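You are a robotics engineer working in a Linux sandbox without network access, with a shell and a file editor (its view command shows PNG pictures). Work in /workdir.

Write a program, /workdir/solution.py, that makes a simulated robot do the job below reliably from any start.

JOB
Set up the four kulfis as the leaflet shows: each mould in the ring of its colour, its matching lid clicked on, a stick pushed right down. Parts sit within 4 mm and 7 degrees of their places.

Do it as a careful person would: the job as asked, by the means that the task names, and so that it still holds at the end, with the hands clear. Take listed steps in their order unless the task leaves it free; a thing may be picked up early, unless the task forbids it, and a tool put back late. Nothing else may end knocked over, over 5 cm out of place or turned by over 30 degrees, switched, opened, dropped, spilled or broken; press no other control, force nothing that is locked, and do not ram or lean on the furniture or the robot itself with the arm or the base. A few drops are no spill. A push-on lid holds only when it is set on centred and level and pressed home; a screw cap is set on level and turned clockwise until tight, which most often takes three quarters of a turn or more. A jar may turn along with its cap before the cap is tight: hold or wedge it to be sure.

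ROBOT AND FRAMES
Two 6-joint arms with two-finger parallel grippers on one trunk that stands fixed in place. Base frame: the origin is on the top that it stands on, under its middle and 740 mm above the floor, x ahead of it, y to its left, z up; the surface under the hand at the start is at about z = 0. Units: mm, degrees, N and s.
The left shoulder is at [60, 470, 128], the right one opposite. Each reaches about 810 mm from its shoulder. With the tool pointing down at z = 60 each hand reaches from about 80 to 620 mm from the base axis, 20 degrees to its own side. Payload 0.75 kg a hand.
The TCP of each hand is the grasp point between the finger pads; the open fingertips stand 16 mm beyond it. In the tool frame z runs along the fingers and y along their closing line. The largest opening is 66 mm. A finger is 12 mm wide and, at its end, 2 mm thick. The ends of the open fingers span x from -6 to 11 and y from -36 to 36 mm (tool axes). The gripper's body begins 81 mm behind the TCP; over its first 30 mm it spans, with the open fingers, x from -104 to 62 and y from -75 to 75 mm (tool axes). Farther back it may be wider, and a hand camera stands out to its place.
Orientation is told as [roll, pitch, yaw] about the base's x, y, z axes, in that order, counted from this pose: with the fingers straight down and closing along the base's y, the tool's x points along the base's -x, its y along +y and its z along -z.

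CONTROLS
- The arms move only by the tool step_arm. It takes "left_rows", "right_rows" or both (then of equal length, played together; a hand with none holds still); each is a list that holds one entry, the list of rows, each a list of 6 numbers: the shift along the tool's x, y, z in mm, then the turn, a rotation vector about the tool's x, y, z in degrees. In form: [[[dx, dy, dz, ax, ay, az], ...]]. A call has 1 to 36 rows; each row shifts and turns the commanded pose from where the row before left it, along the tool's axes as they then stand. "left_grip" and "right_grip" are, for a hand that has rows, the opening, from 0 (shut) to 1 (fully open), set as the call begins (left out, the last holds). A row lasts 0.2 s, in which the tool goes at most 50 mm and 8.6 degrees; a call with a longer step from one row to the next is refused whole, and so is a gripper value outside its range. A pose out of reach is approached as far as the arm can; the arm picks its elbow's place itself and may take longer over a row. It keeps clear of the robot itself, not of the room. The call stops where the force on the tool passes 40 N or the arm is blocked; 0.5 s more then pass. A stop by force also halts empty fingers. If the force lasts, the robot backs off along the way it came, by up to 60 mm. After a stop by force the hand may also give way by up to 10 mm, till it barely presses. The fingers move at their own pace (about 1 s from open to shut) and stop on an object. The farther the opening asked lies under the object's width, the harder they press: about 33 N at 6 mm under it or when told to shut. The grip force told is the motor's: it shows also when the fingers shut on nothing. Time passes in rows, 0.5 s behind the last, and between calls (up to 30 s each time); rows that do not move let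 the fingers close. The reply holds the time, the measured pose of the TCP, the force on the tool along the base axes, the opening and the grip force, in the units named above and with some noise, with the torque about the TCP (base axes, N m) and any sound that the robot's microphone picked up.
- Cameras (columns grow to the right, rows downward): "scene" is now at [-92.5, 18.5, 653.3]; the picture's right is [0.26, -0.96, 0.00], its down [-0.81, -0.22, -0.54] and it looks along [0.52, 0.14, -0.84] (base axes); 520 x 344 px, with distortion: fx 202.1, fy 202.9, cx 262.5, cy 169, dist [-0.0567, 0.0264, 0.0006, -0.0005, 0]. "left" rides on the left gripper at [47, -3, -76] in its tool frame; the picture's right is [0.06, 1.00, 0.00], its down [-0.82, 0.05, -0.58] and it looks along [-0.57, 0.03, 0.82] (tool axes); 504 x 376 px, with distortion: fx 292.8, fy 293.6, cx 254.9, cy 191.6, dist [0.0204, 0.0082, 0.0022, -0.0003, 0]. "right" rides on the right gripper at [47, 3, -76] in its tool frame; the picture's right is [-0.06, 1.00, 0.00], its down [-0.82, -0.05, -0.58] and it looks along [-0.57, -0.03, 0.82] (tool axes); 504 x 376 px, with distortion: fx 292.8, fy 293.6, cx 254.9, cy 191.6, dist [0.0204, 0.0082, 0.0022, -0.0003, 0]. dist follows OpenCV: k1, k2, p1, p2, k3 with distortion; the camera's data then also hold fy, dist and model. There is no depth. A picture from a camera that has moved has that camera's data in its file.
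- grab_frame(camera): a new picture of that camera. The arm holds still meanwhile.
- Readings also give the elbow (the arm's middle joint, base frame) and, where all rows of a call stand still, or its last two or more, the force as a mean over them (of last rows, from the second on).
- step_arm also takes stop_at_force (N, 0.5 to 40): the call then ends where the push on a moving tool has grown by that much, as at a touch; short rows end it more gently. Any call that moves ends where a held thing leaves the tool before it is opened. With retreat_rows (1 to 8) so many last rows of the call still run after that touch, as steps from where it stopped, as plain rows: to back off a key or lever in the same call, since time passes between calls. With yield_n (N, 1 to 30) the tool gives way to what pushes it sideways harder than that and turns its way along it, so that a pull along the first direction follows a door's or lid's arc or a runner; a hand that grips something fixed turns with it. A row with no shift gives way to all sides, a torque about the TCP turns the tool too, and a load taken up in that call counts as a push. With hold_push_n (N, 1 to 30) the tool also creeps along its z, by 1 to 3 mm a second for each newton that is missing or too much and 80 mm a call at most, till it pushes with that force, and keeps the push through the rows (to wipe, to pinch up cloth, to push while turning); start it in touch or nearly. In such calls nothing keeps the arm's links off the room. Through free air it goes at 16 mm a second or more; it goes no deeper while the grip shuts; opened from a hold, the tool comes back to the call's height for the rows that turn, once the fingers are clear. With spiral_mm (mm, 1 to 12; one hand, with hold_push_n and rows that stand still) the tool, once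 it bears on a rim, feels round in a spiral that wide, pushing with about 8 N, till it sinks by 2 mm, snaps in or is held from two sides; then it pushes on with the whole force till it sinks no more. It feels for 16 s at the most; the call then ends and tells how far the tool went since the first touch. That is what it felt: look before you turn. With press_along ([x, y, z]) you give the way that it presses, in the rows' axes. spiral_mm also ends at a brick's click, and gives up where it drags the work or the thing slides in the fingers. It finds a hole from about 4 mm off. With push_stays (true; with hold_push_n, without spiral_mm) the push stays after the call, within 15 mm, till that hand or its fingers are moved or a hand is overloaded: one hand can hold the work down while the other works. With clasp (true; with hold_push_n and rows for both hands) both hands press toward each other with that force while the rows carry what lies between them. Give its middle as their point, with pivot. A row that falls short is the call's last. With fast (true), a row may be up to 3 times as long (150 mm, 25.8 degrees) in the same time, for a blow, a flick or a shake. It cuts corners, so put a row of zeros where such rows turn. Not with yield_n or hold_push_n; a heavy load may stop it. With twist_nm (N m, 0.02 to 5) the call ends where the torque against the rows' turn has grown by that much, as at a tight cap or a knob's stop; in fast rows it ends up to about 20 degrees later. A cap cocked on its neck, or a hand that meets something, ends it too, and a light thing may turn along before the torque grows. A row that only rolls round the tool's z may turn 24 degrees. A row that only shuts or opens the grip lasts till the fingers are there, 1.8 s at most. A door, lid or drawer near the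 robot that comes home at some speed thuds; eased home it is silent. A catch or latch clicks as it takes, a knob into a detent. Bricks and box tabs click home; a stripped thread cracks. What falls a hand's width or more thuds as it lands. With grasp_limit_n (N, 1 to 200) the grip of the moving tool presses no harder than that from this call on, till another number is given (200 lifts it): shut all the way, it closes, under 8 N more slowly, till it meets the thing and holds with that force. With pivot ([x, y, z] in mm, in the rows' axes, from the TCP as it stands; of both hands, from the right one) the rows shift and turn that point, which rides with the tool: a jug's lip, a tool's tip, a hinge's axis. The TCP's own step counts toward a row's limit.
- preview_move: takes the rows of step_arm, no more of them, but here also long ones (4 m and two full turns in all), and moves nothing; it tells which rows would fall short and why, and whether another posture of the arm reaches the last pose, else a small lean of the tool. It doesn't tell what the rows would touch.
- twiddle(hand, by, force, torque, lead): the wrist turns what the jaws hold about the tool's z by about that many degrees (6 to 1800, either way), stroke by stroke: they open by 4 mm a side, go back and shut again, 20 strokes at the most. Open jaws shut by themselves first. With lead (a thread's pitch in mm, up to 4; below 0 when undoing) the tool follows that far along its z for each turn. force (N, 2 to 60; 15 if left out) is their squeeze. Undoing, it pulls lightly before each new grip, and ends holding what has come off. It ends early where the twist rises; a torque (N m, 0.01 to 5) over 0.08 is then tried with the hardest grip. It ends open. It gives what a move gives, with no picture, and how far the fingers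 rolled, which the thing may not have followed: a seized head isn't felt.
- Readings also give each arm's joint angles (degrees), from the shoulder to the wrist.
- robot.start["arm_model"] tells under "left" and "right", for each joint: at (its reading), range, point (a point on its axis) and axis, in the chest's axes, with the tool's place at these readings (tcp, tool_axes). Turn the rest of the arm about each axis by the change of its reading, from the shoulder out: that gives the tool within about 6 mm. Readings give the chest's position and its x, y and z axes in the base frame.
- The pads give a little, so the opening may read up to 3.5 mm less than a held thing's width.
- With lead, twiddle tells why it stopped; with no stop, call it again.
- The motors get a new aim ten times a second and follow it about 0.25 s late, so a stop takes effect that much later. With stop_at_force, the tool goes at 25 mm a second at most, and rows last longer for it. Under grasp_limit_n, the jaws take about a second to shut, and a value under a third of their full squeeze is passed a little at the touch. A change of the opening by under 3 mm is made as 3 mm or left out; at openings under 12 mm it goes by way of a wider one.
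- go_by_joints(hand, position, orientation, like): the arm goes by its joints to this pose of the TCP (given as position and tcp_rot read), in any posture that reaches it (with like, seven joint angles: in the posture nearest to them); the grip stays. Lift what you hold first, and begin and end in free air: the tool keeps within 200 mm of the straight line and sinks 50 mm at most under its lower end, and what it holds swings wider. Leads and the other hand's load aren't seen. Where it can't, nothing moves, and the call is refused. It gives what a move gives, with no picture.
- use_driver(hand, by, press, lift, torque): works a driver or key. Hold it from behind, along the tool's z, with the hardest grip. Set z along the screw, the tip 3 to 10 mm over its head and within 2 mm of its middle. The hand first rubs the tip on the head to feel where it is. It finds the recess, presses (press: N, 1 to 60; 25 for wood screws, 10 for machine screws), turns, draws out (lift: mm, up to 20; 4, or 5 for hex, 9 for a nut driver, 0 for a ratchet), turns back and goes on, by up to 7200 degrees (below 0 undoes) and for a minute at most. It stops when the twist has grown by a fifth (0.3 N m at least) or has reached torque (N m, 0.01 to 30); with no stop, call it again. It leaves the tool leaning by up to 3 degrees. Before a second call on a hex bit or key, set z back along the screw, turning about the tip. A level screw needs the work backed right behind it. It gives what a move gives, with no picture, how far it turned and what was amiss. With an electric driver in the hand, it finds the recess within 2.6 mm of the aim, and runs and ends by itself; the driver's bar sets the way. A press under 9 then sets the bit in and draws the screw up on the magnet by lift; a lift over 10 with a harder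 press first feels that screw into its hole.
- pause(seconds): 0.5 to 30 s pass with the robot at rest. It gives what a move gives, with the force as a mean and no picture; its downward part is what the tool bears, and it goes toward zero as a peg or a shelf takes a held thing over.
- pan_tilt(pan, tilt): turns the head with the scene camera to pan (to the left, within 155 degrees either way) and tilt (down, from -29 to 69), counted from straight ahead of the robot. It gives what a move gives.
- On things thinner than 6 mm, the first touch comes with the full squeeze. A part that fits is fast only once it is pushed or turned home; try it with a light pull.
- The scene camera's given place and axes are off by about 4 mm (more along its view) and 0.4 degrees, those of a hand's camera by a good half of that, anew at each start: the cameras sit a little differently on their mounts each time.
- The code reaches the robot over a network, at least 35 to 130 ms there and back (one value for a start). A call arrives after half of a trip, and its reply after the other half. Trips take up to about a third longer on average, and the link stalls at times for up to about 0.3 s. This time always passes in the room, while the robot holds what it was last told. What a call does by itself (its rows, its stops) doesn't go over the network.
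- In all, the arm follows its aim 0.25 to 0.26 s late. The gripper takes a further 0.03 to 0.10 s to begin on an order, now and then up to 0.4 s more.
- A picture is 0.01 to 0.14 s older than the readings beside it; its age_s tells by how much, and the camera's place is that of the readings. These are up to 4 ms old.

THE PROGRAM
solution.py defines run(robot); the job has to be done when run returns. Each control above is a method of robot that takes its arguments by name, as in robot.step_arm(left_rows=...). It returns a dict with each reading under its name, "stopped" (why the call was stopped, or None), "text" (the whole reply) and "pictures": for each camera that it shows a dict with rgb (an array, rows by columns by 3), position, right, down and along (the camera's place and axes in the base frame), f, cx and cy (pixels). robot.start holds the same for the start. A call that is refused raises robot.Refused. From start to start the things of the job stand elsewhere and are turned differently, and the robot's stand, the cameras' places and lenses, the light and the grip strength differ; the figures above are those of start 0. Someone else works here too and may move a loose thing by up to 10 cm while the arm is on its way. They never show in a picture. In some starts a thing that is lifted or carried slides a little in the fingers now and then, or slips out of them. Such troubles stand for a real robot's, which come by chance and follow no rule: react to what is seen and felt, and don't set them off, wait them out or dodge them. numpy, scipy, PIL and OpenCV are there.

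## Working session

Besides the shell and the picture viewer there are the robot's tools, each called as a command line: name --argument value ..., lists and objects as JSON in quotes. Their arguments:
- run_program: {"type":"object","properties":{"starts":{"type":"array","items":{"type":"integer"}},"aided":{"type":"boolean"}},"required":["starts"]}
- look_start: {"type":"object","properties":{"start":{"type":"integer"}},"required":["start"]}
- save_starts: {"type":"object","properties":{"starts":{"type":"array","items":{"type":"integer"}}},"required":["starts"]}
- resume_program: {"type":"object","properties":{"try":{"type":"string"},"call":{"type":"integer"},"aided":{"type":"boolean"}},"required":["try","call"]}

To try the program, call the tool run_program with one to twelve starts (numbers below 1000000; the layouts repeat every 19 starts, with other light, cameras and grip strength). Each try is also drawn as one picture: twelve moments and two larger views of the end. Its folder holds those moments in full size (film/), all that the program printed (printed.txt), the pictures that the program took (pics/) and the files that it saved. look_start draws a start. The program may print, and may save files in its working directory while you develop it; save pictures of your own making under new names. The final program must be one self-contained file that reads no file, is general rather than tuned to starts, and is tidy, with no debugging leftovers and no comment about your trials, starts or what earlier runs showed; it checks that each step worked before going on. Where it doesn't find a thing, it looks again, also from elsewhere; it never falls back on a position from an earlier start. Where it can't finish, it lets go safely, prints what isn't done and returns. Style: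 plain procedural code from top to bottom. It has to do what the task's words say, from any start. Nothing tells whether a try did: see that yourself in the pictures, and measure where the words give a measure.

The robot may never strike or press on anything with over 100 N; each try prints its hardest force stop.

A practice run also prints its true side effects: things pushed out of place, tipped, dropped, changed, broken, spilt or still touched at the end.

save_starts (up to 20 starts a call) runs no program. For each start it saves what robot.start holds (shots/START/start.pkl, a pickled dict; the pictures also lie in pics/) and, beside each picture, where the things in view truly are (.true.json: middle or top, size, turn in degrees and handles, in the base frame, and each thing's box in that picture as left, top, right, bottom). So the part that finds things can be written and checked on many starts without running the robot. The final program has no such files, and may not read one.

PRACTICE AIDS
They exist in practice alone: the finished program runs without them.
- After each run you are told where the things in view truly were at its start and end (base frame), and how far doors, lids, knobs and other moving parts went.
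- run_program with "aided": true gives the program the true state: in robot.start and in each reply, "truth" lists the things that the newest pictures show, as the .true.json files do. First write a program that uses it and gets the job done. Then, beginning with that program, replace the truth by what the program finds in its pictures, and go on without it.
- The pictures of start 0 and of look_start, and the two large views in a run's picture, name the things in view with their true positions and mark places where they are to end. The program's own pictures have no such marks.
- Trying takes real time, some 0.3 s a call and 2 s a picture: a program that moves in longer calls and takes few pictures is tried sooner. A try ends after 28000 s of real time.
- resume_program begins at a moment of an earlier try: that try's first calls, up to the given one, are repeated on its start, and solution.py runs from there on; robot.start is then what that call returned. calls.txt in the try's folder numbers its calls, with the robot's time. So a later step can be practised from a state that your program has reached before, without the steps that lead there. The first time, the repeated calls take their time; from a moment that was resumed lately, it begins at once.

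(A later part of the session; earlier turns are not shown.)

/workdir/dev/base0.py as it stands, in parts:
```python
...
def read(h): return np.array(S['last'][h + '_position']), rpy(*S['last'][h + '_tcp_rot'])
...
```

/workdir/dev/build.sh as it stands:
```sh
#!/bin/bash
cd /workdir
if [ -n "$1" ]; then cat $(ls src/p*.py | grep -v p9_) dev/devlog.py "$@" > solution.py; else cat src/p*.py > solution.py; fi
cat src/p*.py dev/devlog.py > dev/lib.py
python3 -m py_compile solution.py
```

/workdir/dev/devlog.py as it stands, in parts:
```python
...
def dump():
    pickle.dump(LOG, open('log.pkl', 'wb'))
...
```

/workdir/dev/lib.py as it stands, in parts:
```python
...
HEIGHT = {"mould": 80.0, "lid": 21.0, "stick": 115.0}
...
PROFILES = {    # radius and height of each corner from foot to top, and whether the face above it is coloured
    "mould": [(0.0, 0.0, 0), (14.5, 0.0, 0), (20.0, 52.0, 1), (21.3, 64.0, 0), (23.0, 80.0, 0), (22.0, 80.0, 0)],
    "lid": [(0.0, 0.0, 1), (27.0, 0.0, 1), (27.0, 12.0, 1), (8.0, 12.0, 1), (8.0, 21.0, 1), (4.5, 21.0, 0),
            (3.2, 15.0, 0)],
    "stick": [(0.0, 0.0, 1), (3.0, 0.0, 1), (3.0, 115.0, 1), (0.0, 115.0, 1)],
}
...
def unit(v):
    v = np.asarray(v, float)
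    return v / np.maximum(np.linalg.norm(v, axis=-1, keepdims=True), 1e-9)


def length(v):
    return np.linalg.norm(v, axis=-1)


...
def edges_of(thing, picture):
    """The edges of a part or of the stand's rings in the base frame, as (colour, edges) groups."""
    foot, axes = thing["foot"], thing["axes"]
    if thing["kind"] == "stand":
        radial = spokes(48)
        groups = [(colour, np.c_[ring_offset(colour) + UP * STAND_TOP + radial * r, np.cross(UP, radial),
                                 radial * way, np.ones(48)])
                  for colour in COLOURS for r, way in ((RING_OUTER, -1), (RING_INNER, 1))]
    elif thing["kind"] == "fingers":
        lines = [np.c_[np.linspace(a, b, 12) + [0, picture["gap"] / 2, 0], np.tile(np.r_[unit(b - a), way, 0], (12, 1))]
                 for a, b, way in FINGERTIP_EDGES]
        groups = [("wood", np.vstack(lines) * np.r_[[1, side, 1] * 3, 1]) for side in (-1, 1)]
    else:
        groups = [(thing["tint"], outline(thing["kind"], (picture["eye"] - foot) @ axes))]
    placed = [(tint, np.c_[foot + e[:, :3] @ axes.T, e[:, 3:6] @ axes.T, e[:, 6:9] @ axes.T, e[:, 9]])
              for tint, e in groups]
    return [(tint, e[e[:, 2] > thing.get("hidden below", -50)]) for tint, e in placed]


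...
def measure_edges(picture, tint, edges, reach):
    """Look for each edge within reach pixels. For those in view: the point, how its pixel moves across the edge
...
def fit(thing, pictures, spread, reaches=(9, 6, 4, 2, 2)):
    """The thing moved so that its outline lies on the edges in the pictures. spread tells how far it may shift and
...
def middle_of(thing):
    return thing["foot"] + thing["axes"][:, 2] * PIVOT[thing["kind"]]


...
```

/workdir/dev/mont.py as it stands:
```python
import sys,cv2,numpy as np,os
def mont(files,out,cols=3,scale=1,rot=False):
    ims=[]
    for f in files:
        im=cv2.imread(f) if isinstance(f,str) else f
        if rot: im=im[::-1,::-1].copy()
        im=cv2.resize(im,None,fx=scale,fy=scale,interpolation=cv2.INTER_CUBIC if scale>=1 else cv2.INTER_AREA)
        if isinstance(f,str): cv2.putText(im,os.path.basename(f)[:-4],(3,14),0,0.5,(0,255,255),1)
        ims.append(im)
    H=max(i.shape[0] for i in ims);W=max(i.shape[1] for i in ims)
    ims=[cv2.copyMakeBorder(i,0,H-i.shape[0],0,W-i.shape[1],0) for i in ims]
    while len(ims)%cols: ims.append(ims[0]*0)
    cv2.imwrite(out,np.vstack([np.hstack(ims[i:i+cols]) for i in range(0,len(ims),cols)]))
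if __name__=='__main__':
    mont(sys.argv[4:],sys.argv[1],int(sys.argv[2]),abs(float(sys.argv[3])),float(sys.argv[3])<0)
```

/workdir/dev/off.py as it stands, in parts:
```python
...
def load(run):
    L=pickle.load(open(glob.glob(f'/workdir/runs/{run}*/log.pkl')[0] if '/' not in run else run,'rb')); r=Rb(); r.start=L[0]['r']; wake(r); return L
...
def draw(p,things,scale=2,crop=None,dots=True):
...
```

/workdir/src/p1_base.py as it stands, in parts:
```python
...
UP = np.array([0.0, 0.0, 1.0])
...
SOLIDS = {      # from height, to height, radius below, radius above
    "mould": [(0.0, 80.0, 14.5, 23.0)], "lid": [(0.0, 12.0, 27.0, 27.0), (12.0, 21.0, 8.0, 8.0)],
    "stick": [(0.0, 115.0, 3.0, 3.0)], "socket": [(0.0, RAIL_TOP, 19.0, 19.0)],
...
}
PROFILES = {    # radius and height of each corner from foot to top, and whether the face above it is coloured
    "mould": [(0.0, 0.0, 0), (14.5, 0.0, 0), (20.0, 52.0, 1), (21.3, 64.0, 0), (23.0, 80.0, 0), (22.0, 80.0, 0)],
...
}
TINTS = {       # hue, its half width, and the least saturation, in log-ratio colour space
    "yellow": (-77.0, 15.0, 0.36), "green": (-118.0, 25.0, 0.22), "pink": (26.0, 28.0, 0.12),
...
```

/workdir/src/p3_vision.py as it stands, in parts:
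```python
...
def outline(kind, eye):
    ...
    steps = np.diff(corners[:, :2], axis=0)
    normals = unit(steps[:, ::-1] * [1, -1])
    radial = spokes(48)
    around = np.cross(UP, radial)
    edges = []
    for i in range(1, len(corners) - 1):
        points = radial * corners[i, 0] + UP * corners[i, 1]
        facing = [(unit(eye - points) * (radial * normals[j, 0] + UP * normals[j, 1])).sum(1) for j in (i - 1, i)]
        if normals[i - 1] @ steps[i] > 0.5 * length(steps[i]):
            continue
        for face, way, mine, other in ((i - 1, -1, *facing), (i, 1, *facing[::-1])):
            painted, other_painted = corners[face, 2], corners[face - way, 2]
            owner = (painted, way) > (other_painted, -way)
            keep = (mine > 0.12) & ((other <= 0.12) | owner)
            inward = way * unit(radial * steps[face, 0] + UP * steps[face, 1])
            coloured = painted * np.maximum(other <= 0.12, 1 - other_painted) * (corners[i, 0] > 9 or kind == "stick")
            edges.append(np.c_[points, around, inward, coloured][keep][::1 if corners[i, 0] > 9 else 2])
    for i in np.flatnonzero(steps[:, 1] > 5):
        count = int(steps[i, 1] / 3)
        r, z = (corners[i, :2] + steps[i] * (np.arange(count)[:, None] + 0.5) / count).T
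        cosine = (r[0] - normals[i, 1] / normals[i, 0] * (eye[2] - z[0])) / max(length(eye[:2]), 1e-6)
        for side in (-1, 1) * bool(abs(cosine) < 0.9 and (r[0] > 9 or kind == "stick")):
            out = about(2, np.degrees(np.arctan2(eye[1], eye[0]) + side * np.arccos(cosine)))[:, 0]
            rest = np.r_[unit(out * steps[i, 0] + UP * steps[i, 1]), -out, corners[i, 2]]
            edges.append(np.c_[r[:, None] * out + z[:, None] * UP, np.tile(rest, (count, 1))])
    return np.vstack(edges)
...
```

View /workdir/v/a.png

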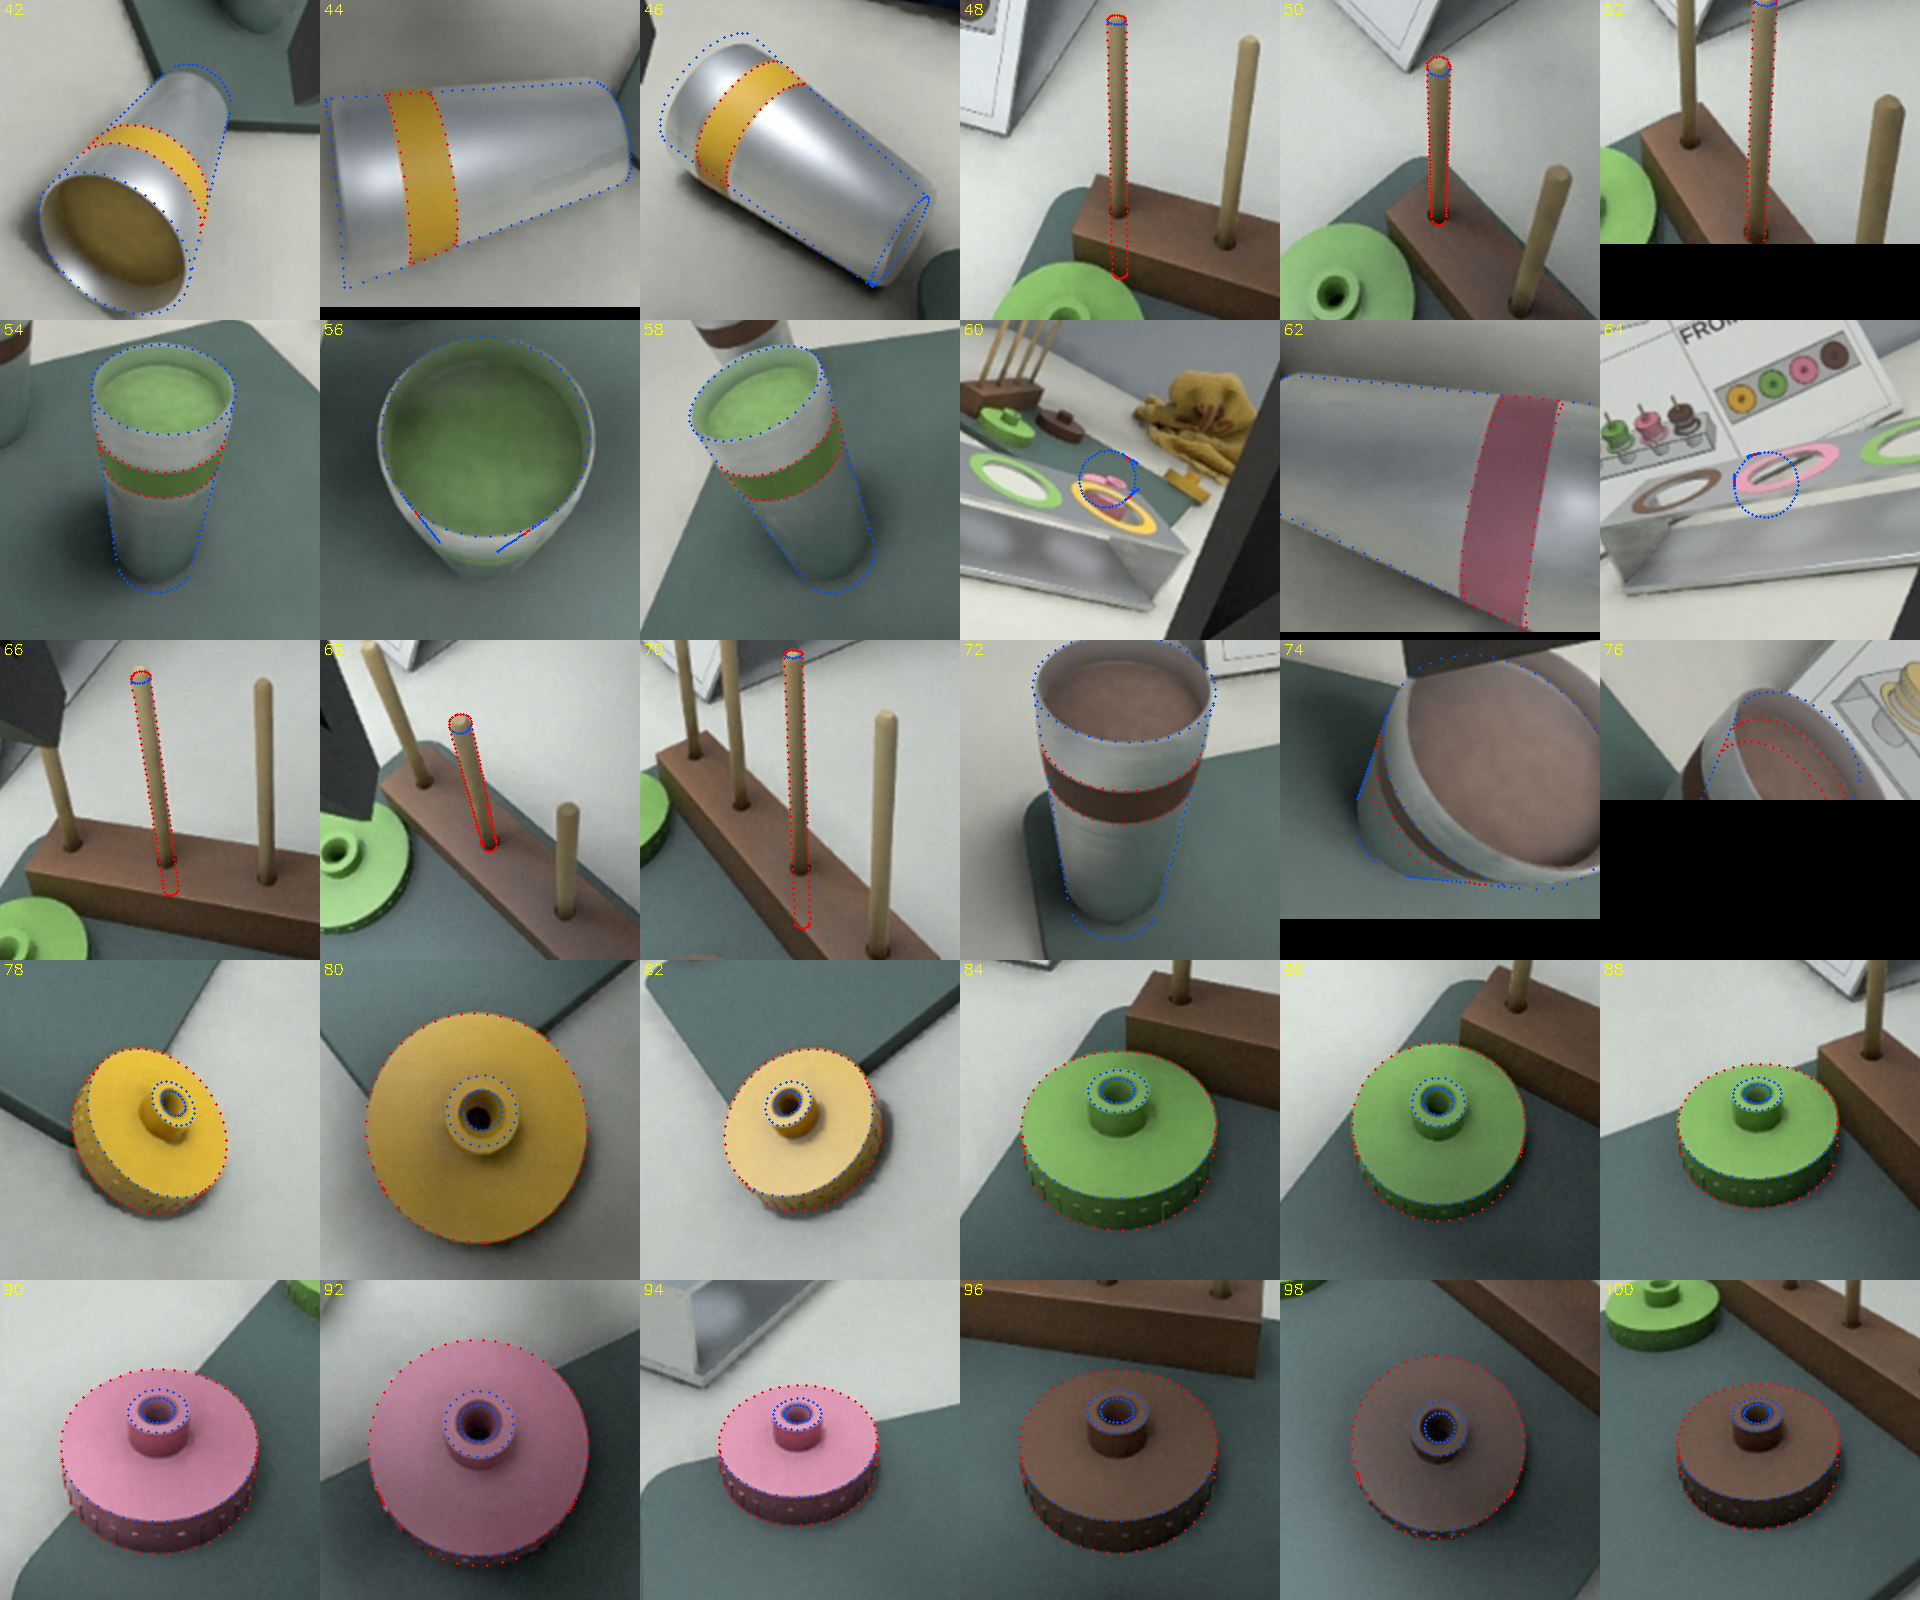

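```bash
cd /workdir && cat > /tmp/t3.py <<'E'
from off import *
D=pickle.load(open('/tmp/D.pkl','rb'))
PROFILES['mould']=[(0.0, 0.0, 0), (13.5, 0.0, 0), (14.8, 2.0, 0), (20.0, 52.0, 1), (21.3, 64.0, 0), (23.0, 80.0, 0), (22.0, 80.0, 0)]
PROFILES['stick']=[(0,0,1),(1.5,0,1),(3,3,1),(3,112,1),(1.5,115,1),(0,115,1)]
for kind in ('mould','lid','stick'):
    G={}
    for s,i,n,p,f,t in D:
        if n[0]==kind and f['support']>0.44 and length(f['foot']+f['axes'][:,2]*HEIGHT[kind]/2-t['t']['centre'])<16: G.setdefault((s,tuple(t['t']['centre'])),[]).append((p,f,t))
    G=[g for g in G.values() if len(g)==3]
    parts=[]
    for g in G:
        f=dict(g[0][1]); 
        if kind=='stick': f['hidden below']=38
        parts.append(fit(f,[x[0] for x in g],[5,5,5,8,8,8]))
    for it in range(6):
        C=np.array(PROFILES[kind],float); nc=len(C); H=np.eye(2*nc)/2**2; b=np.zeros(2*nc); zs=[]; res=[]
        for k,g in enumerate(G):
            f=parts[k]=fit(parts[k],[x[0] for x in g],[5,5,5,8,8,8],(3,2,2)); A=[];O=[];W=[]
            for j,(p,_,t) in enumerate(g):
                (tint,e),=edges_of(f,p); pts,sl,off,sure,pa=measure_edges(p,tint,e,3 if it<3 else 2)
                loc=(pts-f['foot'])@f['axes']; rz=np.c_[np.hypot(loc[:,0],loc[:,1]),loc[:,2]]; rad=unit(loc*[1,1,0])@f['axes'].T
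                a,d=C[:-1,:2],np.diff(C[:,:2],axis=0); tt=np.clip(((rz[:,None]-a)*d).sum(2)/(d*d).sum(1),0,1); seg=length(a+tt[...,None]*d-rz[:,None]).argmin(1); r=np.arange(len(pts)); w=np.zeros((len(pts),nc)); w[r,seg]=1-tt[r,seg]; w[r,seg+1]+=tt[r,seg]
                J=np.zeros((len(pts),9)); J[:,3*j:3*j+3]=sl
                A.append(np.c_[w*(sl*rad).sum(1)[:,None],w*(sl@f['axes'][:,2])[:,None],sl,np.radians(np.cross(pts-middle_of(f),sl)),J]); O.append(off); W.append(sure)
            A=np.vstack(A);O=np.concatenate(O);W=np.concatenate(W); W=W/(1+(O/0.8)**2)/0.6**2
            I=A.T@(A*W[:,None]); B=A.T@(W*O); n=2*nc; I[n:,n:]+=np.diag(1/np.r_[[9]*6,[0.5]*9]**2)
            H+=I[:n,:n]-I[:n,n:]@np.linalg.solve(I[n:,n:],I[n:,:n]); b+=B[:n]-I[:n,n:]@np.linalg.solve(I[n:,n:],B[n:])
            if t['t']['tilt']==0: zs.append(f['foot'][2]-t['t']['foot_top_z'][0])
            res.append(np.median(abs(O[W>0.3])))
        top=np.argmax(C[:,1]); H[nc+top,nc+top]+=1e6
        x=np.linalg.solve(H,b).reshape(2,nc).T
        C[1:,:2]+=x[1:]*(C[1:,:1]>0); C[0,1]=C[1,1]
        if kind=='mould': C[-1]=C[-2]-[1,0,0]
        PROFILES[kind]=[tuple(c) for c in C]
    print(kind,len(G),'foot z err',np.array(zs),'res',np.mean(res),'sup',np.mean([f['support'] for f in parts])); print(np.c_[C,np.sqrt(np.diag(np.linalg.inv(H))).reshape(2,nc).T])
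    pickle.dump((PROFILES[kind],[(g[0][0],f) for g,f in zip(G,parts)]),open(f'/tmp/{kind}.pkl','wb'))
ims=[]
for kind,sc,cr in(('mould',4,62),('lid',5,50),('stick',4,62)):
    pr,X=pickle.load(open(f'/tmp/{kind}.pkl','rb'))
    ims+=[draw(p,[f],sc,cr) for p,f in X[:8:2]]
mont(ims,'/workdir/v/a.png',4,1)
E
./py /tmp/t3.py
```

```text
mould 9 foot z err [-0.75  0.76  0.81 -0.   -0.01 -0.54 -0.42] res 0.310155408249961 sup 0.7546928600001795
[[ 0.    0.25  0.    2.    2.  ]
 [14.8   0.25  0.    0.12  0.15]
 [15.6   0.45  0.    0.05  0.14]
 [21.42 52.08  1.    0.04  0.06]
 [22.96 64.94  0.    0.04  0.06]
 [22.3  80.    0.    0.04  0.  ]
 [21.3  80.    0.    2.    2.  ]]
lid 15 foot z err [-2.9  -2.01 -3.46 -1.57 -1.51 -2.17 -3.01 -2.35 -3.5  -1.1  -0.63 -1.07] res 0.27671239376068113 sup 0.8465005030578597
[[ 0.    0.3   1.    2.    2.  ]
 [26.4   0.3   1.    0.05  0.08]
 [26.83 12.95  1.    0.03  0.04]
 [ 8.   12.    1.    2.    2.  ]
 [ 7.29 19.88  1.    0.04  0.08]
 [ 5.37 21.98  0.    0.02  0.  ]
 [ 3.2  15.    0.    2.    2.  ]]
stick 3 foot z err [-2.33 -2.37 -0.86] res 0.34035055836041767 sup 0.8097206809259999
[[  0.     0.     1.     2.     2.  ]
 [  1.5    0.     1.     2.     2.  ]
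 [  2.78   3.     1.     0.06   2.  ]
 [  2.98 108.56   1.     0.03   0.24]
 [  1.91 115.     1.     0.05   0.  ]
 [  0.   115.     1.     2.     2.  ]]
```

View /workdir/v/a.png

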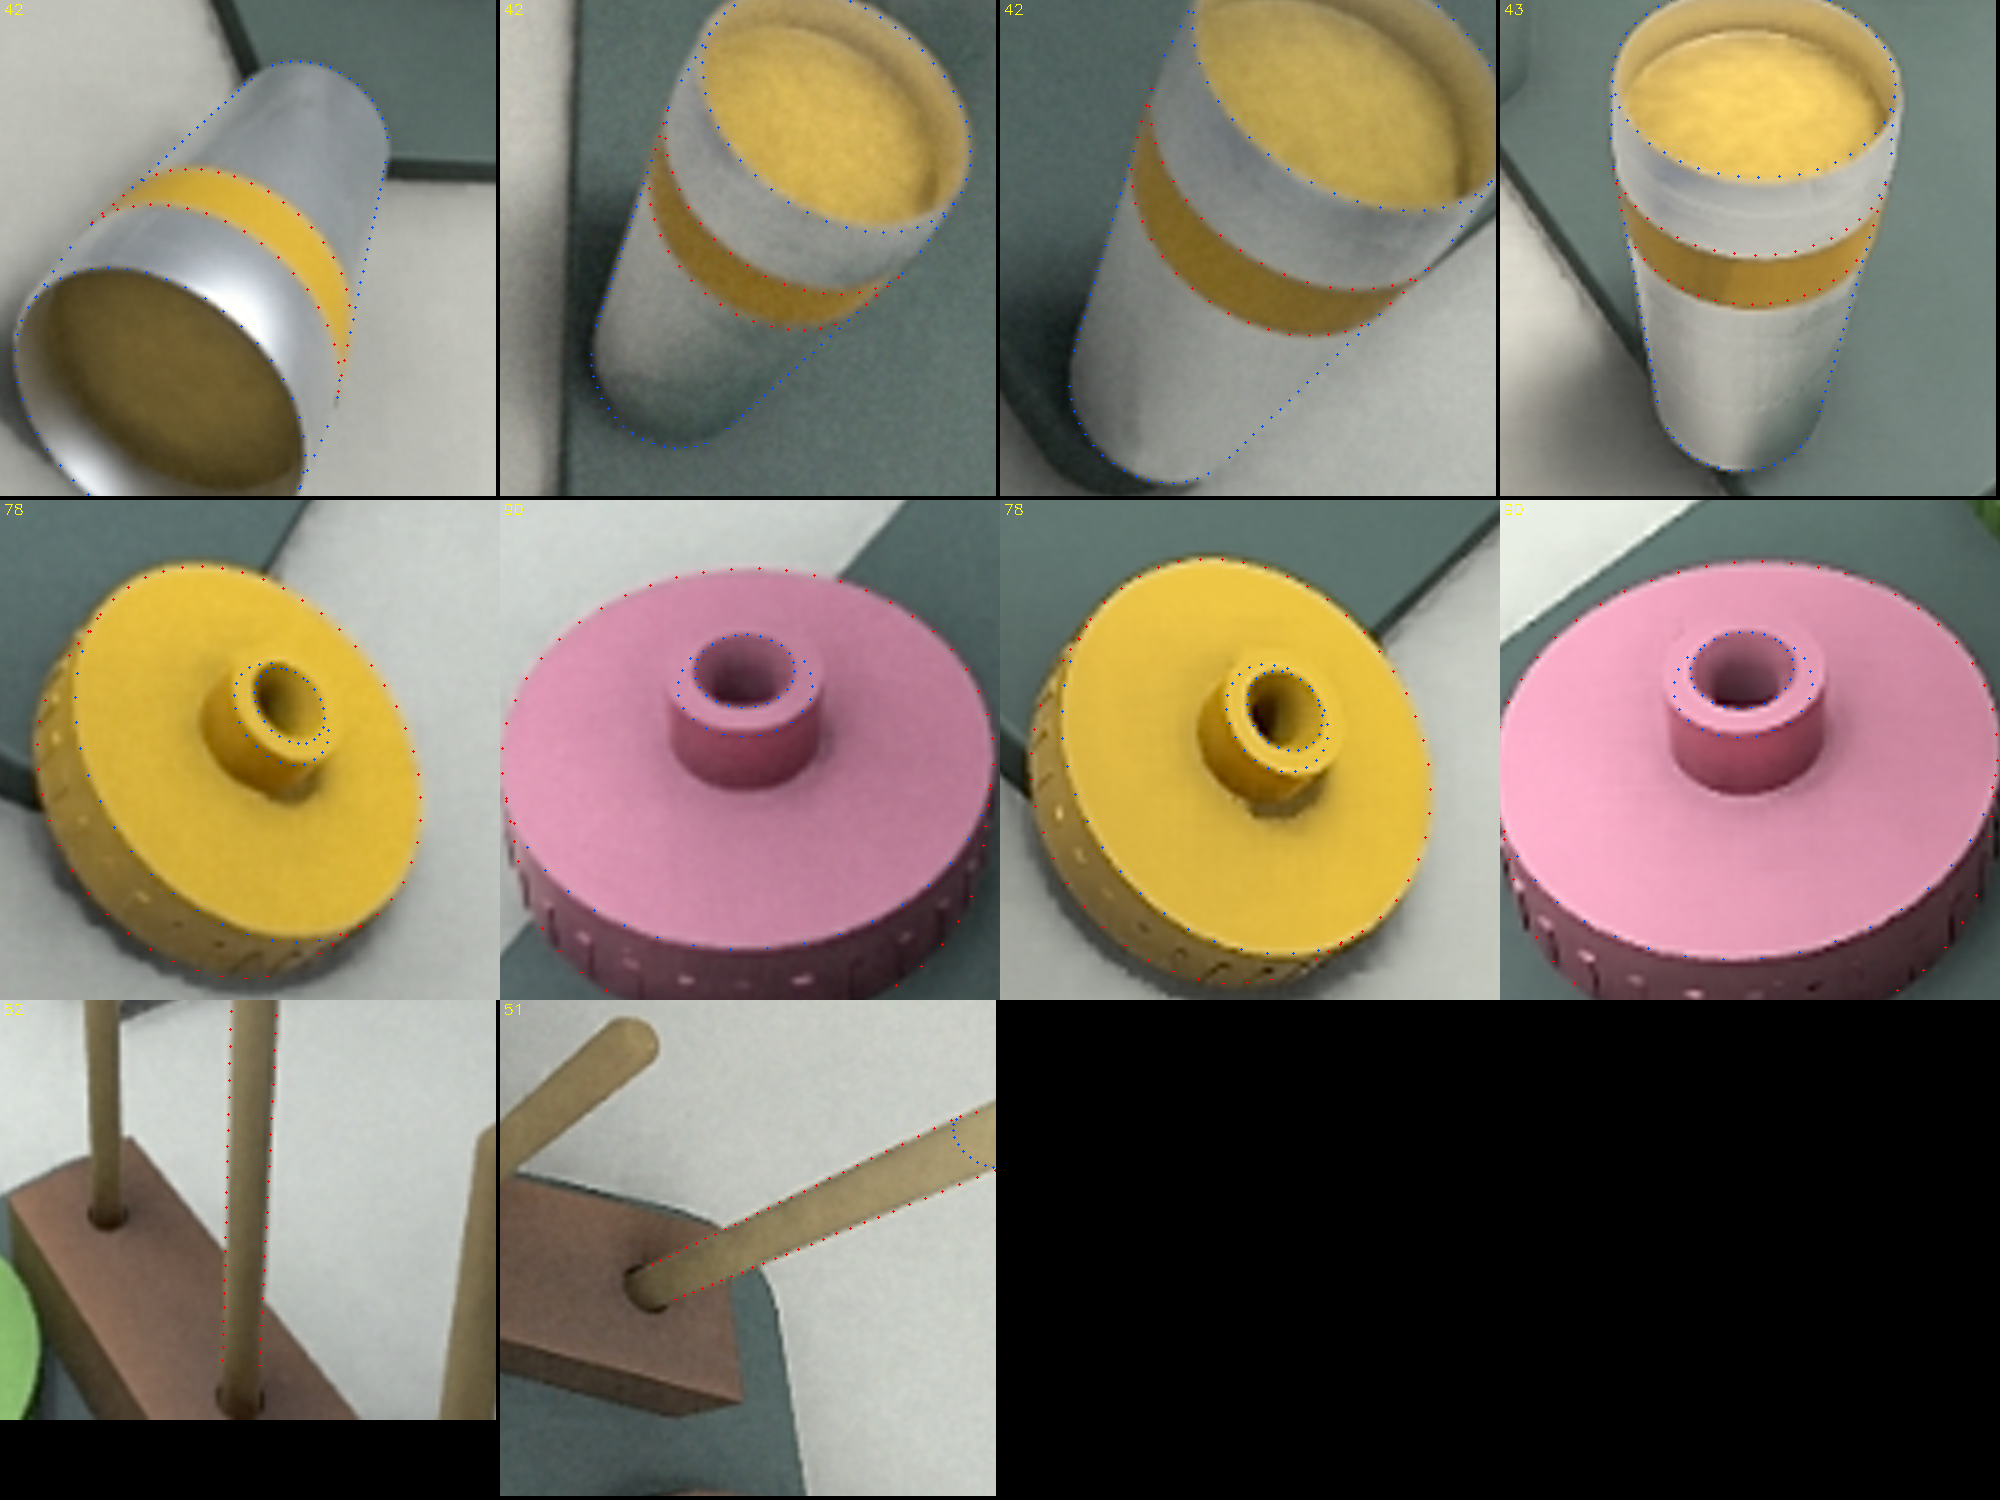

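```bash
cd /workdir && python3 - <<'E'
s=open('src/p1_base.py').read()
a=s.index('PROFILES = {'); b=s.index('TINTS = {')
s=s[:a]+'''PROFILES = {    # corners from foot to top: radius, height, whether the next face is coloured, whether the corner shows
    "mould": [(0.0, 0.0, 0, 0), (15.5, 0.0, 0, 1), (21.4, 52.1, 1, 1), (22.9, 65.0, 0, 1), (22.9, 80.0, 0, 0),
              (21.8, 80.0, 0, 0), (21.8, 76.0, 0, 0)],
    "lid": [(0.0, 0.0, 1, 0), (26.4, 0.0, 1, 1), (26.6, 12.5, 1, 1), (8.0, 12.5, 1, 1), (8.0, 21.0, 1, 1),
            (5.3, 21.0, 1, 1), (3.8, 16.5, 0, 0)],
    "stick": [(0.0, 0.0, 1, 0), (1.6, 0.0, 1, 0), (3.0, 3.0, 1, 0), (3.0, 112.0, 1, 0), (1.6, 115.0, 1, 0),
              (0.0, 115.0, 1, 0)],
}
'''+s[b:]
s=s.replace('"mould": [(0.0, 80.0, 14.5, 23.0)]','"mould": [(0.0, 65.0, 15.5, 23.0), (65.0, 80.0, 23.0, 23.0)]')
open('src/p1_base.py','w').write(s)
s=open('src/p3_vision.py').read()
a=s.index('        if normals[i - 1] @ steps[i] >'); b=s.index('    for i in np.flatnonzero(steps')
s=s[:a]+'''        bulges = normals[i - 1] @ steps[i] < 0
        for face, way, mine, other in ((i - 1, -1, *facing), (i, 1, *facing[::-1])):
            painted, other_painted = corners[face, 2], corners[face - way, 2]
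            owns_crease = corners[i, 3] and (painted, way) > (other_painted, -way)
            keep = (mine > 0.12) & np.where(other > 0.12, owns_crease, bulges)
            inward = way * unit(radial * steps[face, 0] + UP * steps[face, 1])
            coloured = painted * np.maximum(other <= 0.12, 1 - other_painted) * (corners[i, 0] > 9 or kind == "stick")
            edges.append(np.c_[points, around, inward, coloured][keep][::int(1 + 12 / (corners[i, 0] + 1))])
'''+s[b:]
open('src/p3_vision.py','w').write(s)
s=open('/tmp/t3.py').read()
s='\n'.join(l for l in s.split('\n') if not l.startswith("PROFILES["))
s=s.replace("        x=np.linalg.solve(H,b)","""        for i,j in dict(lid=[(3,4),(nc+2,nc+3),(nc+4,nc+5)],mould=[(nc+4,nc+5)],stick=[(2,3)])[kind]:
            v=np.zeros(2*nc); v[i]=1; v[j]=-1; H+=1e6*np.outer(v,v)
        x=np.linalg.solve(H,b)""").replace("C[-1]=C[-2]-[1,0,0]","C[-1,:2]=C[-2,:2]-[0,4]").replace("print(np.c_[C,np.sqrt(np.diag(np.linalg.inv(H))).reshape(2,nc).T])","print(C[:,:2].T)")
open('/tmp/t3.py','w').write(s)
E
dev/build.sh dev/t_collect.py; ./py /tmp/t3.py
cat > /tmp/t4.py <<'E'
from off import *
D=pickle.load(open('/tmp/D.pkl','rb'))
for s,i,n,p,f,t in D:
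    if n[0]=='lid' and t['t']['tilt']==0 and s in (8,6):
        f=fit(f,[p],[5,5,5,8,8,8],(4,2,2)); print(s,i,n[1],t['t']['centre'],'eye',p['eye'].round(),'err',f['foot']-t['foot'],'tilt',f['axes'][:2,2]*57.3,round(f['support'],2))
E
./py /tmp/t4.py
```

```text
8 84 green [354.0, -58.0, 20.0] eye [ 251. -125.  141.] err [-11.14  -0.72  -0.24] tilt [-0.04  0.2 ] 0.9
8 86 green [354.0, -58.0, 20.0] eye [312. -92. 161.] err [-10.51   0.25   0.46] tilt [-0.22 -0.07] 0.92
8 88 green [354.0, -58.0, 20.0] eye [ 316. -181.  132.] err [-10.74  -0.91  -0.44] tilt [0.09 0.04] 0.91
8 90 pink [274.0, -53.0, 20.0] eye [ 184. -132.  142.] err [-10.88  -1.04  -0.09] tilt [0.18 0.15] 0.92
8 92 pink [274.0, -53.0, 20.0] eye [239. -93. 163.] err [-10.26  -0.13   0.7 ] tilt [-0.   -0.22] 0.87
8 94 pink [274.0, -53.0, 20.0] eye [ 250. -211.  159.] err [-10.28  -1.66   0.12] tilt [0.15 0.12] 0.87
6 81 yellow [304.0, -458.0, 11.0] eye [ 269. -410.  154.] err [4.6  3.22 0.15] tilt [ 0.31 -0.01] 0.9
6 83 yellow [304.0, -458.0, 11.0] eye [ 270. -561.  152.] err [4.94 2.41 0.13] tilt [ 0.01 -0.03] 0.9
6 85 green [414.0, -242.0, 20.0] eye [ 270. -272.  168.] err [ 1.89  3.59 -0.68] tilt [0.08 0.14] 0.89
6 87 green [414.0, -242.0, 20.0] eye [ 362. -259.  160.] err [ 2.22  3.87 -0.16] tilt [0.4  0.26] 0.84
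6 89 green [414.0, -242.0, 20.0] eye [ 315. -368.  155.] err [ 2.36  3.7  -0.62] tilt [-0.1   0.26] 0.89
6 91 pink [316.0, -258.0, 20.0] eye [ 174. -305.  167.] err [2.18 2.98 0.18] tilt [-0.    0.14] 0.9
6 93 pink [316.0, -258.0, 20.0] eye [ 268. -283.  158.] err [2.73 3.15 0.35] tilt [0.1  0.05] 0.82
6 95 pink [316.0, -258.0, 20.0] eye [ 285. -413.  155.] err [2.41 2.31 0.21] tilt [-0.04  0.09] 0.9
6 97 brown [438.0, -384.0, 20.0] eye [ 292. -361.  165.] err [ 2.92  4.46 -0.31] tilt [0.32 0.14] 0.83
6 99 brown [438.0, -384.0, 20.0] eye [ 384. -384.  155.] err [ 3.5   4.41 -0.15] tilt [ 0.28 -0.13] 0.89
6 101 brown [438.0, -384.0, 20.0] eye [ 301. -467.  154.] err [ 2.89  3.95 -0.17] tilt [0.12 0.37] 0.84Traceback (most recent call last):
  File "/tmp/t3.py", line 12, in <module>
    parts.append(fit(f,[x[0] for x in g],[5,5,5,8,8,8]))
                 ~~~^^^^^^^^^^^^^^^^^^^^^^^^^^^^^^^^^^^
  File "/workdir/dev/lib.py", line 470, in fit
    for picture in pictures for tint, edges in edges_of(fitted, picture)]
                                               ~~~~~~~~^^^^^^^^^^^^^^^^^
  File "/workdir/dev/lib.py", line 424, in edges_of
    groups = [(thing["tint"], outline(thing["kind"], (picture["eye"] - foot) @ axes))]
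                              ~~~~~~~^^^^^^^^^^^^^^^^^^^^^^^^^^^^^^^^^^^^^^^^^^^^^^^
  File "/workdir/dev/lib.py", line 396, in outline
    keep = (mine > 0.12) & np.where(other > 0.12, owns_crease, bulges)
           ~~~~~~~~~~~~~~^~~~~~~~~~~~~~~~~~~~~~~~~~~~~~~~~~~~~~~~~~~~~
TypeError: ufunc 'bitwise_and' not supported for the input types, and the inputs could not be safely coerced to any supported types according to the casting rule ''safe''
```

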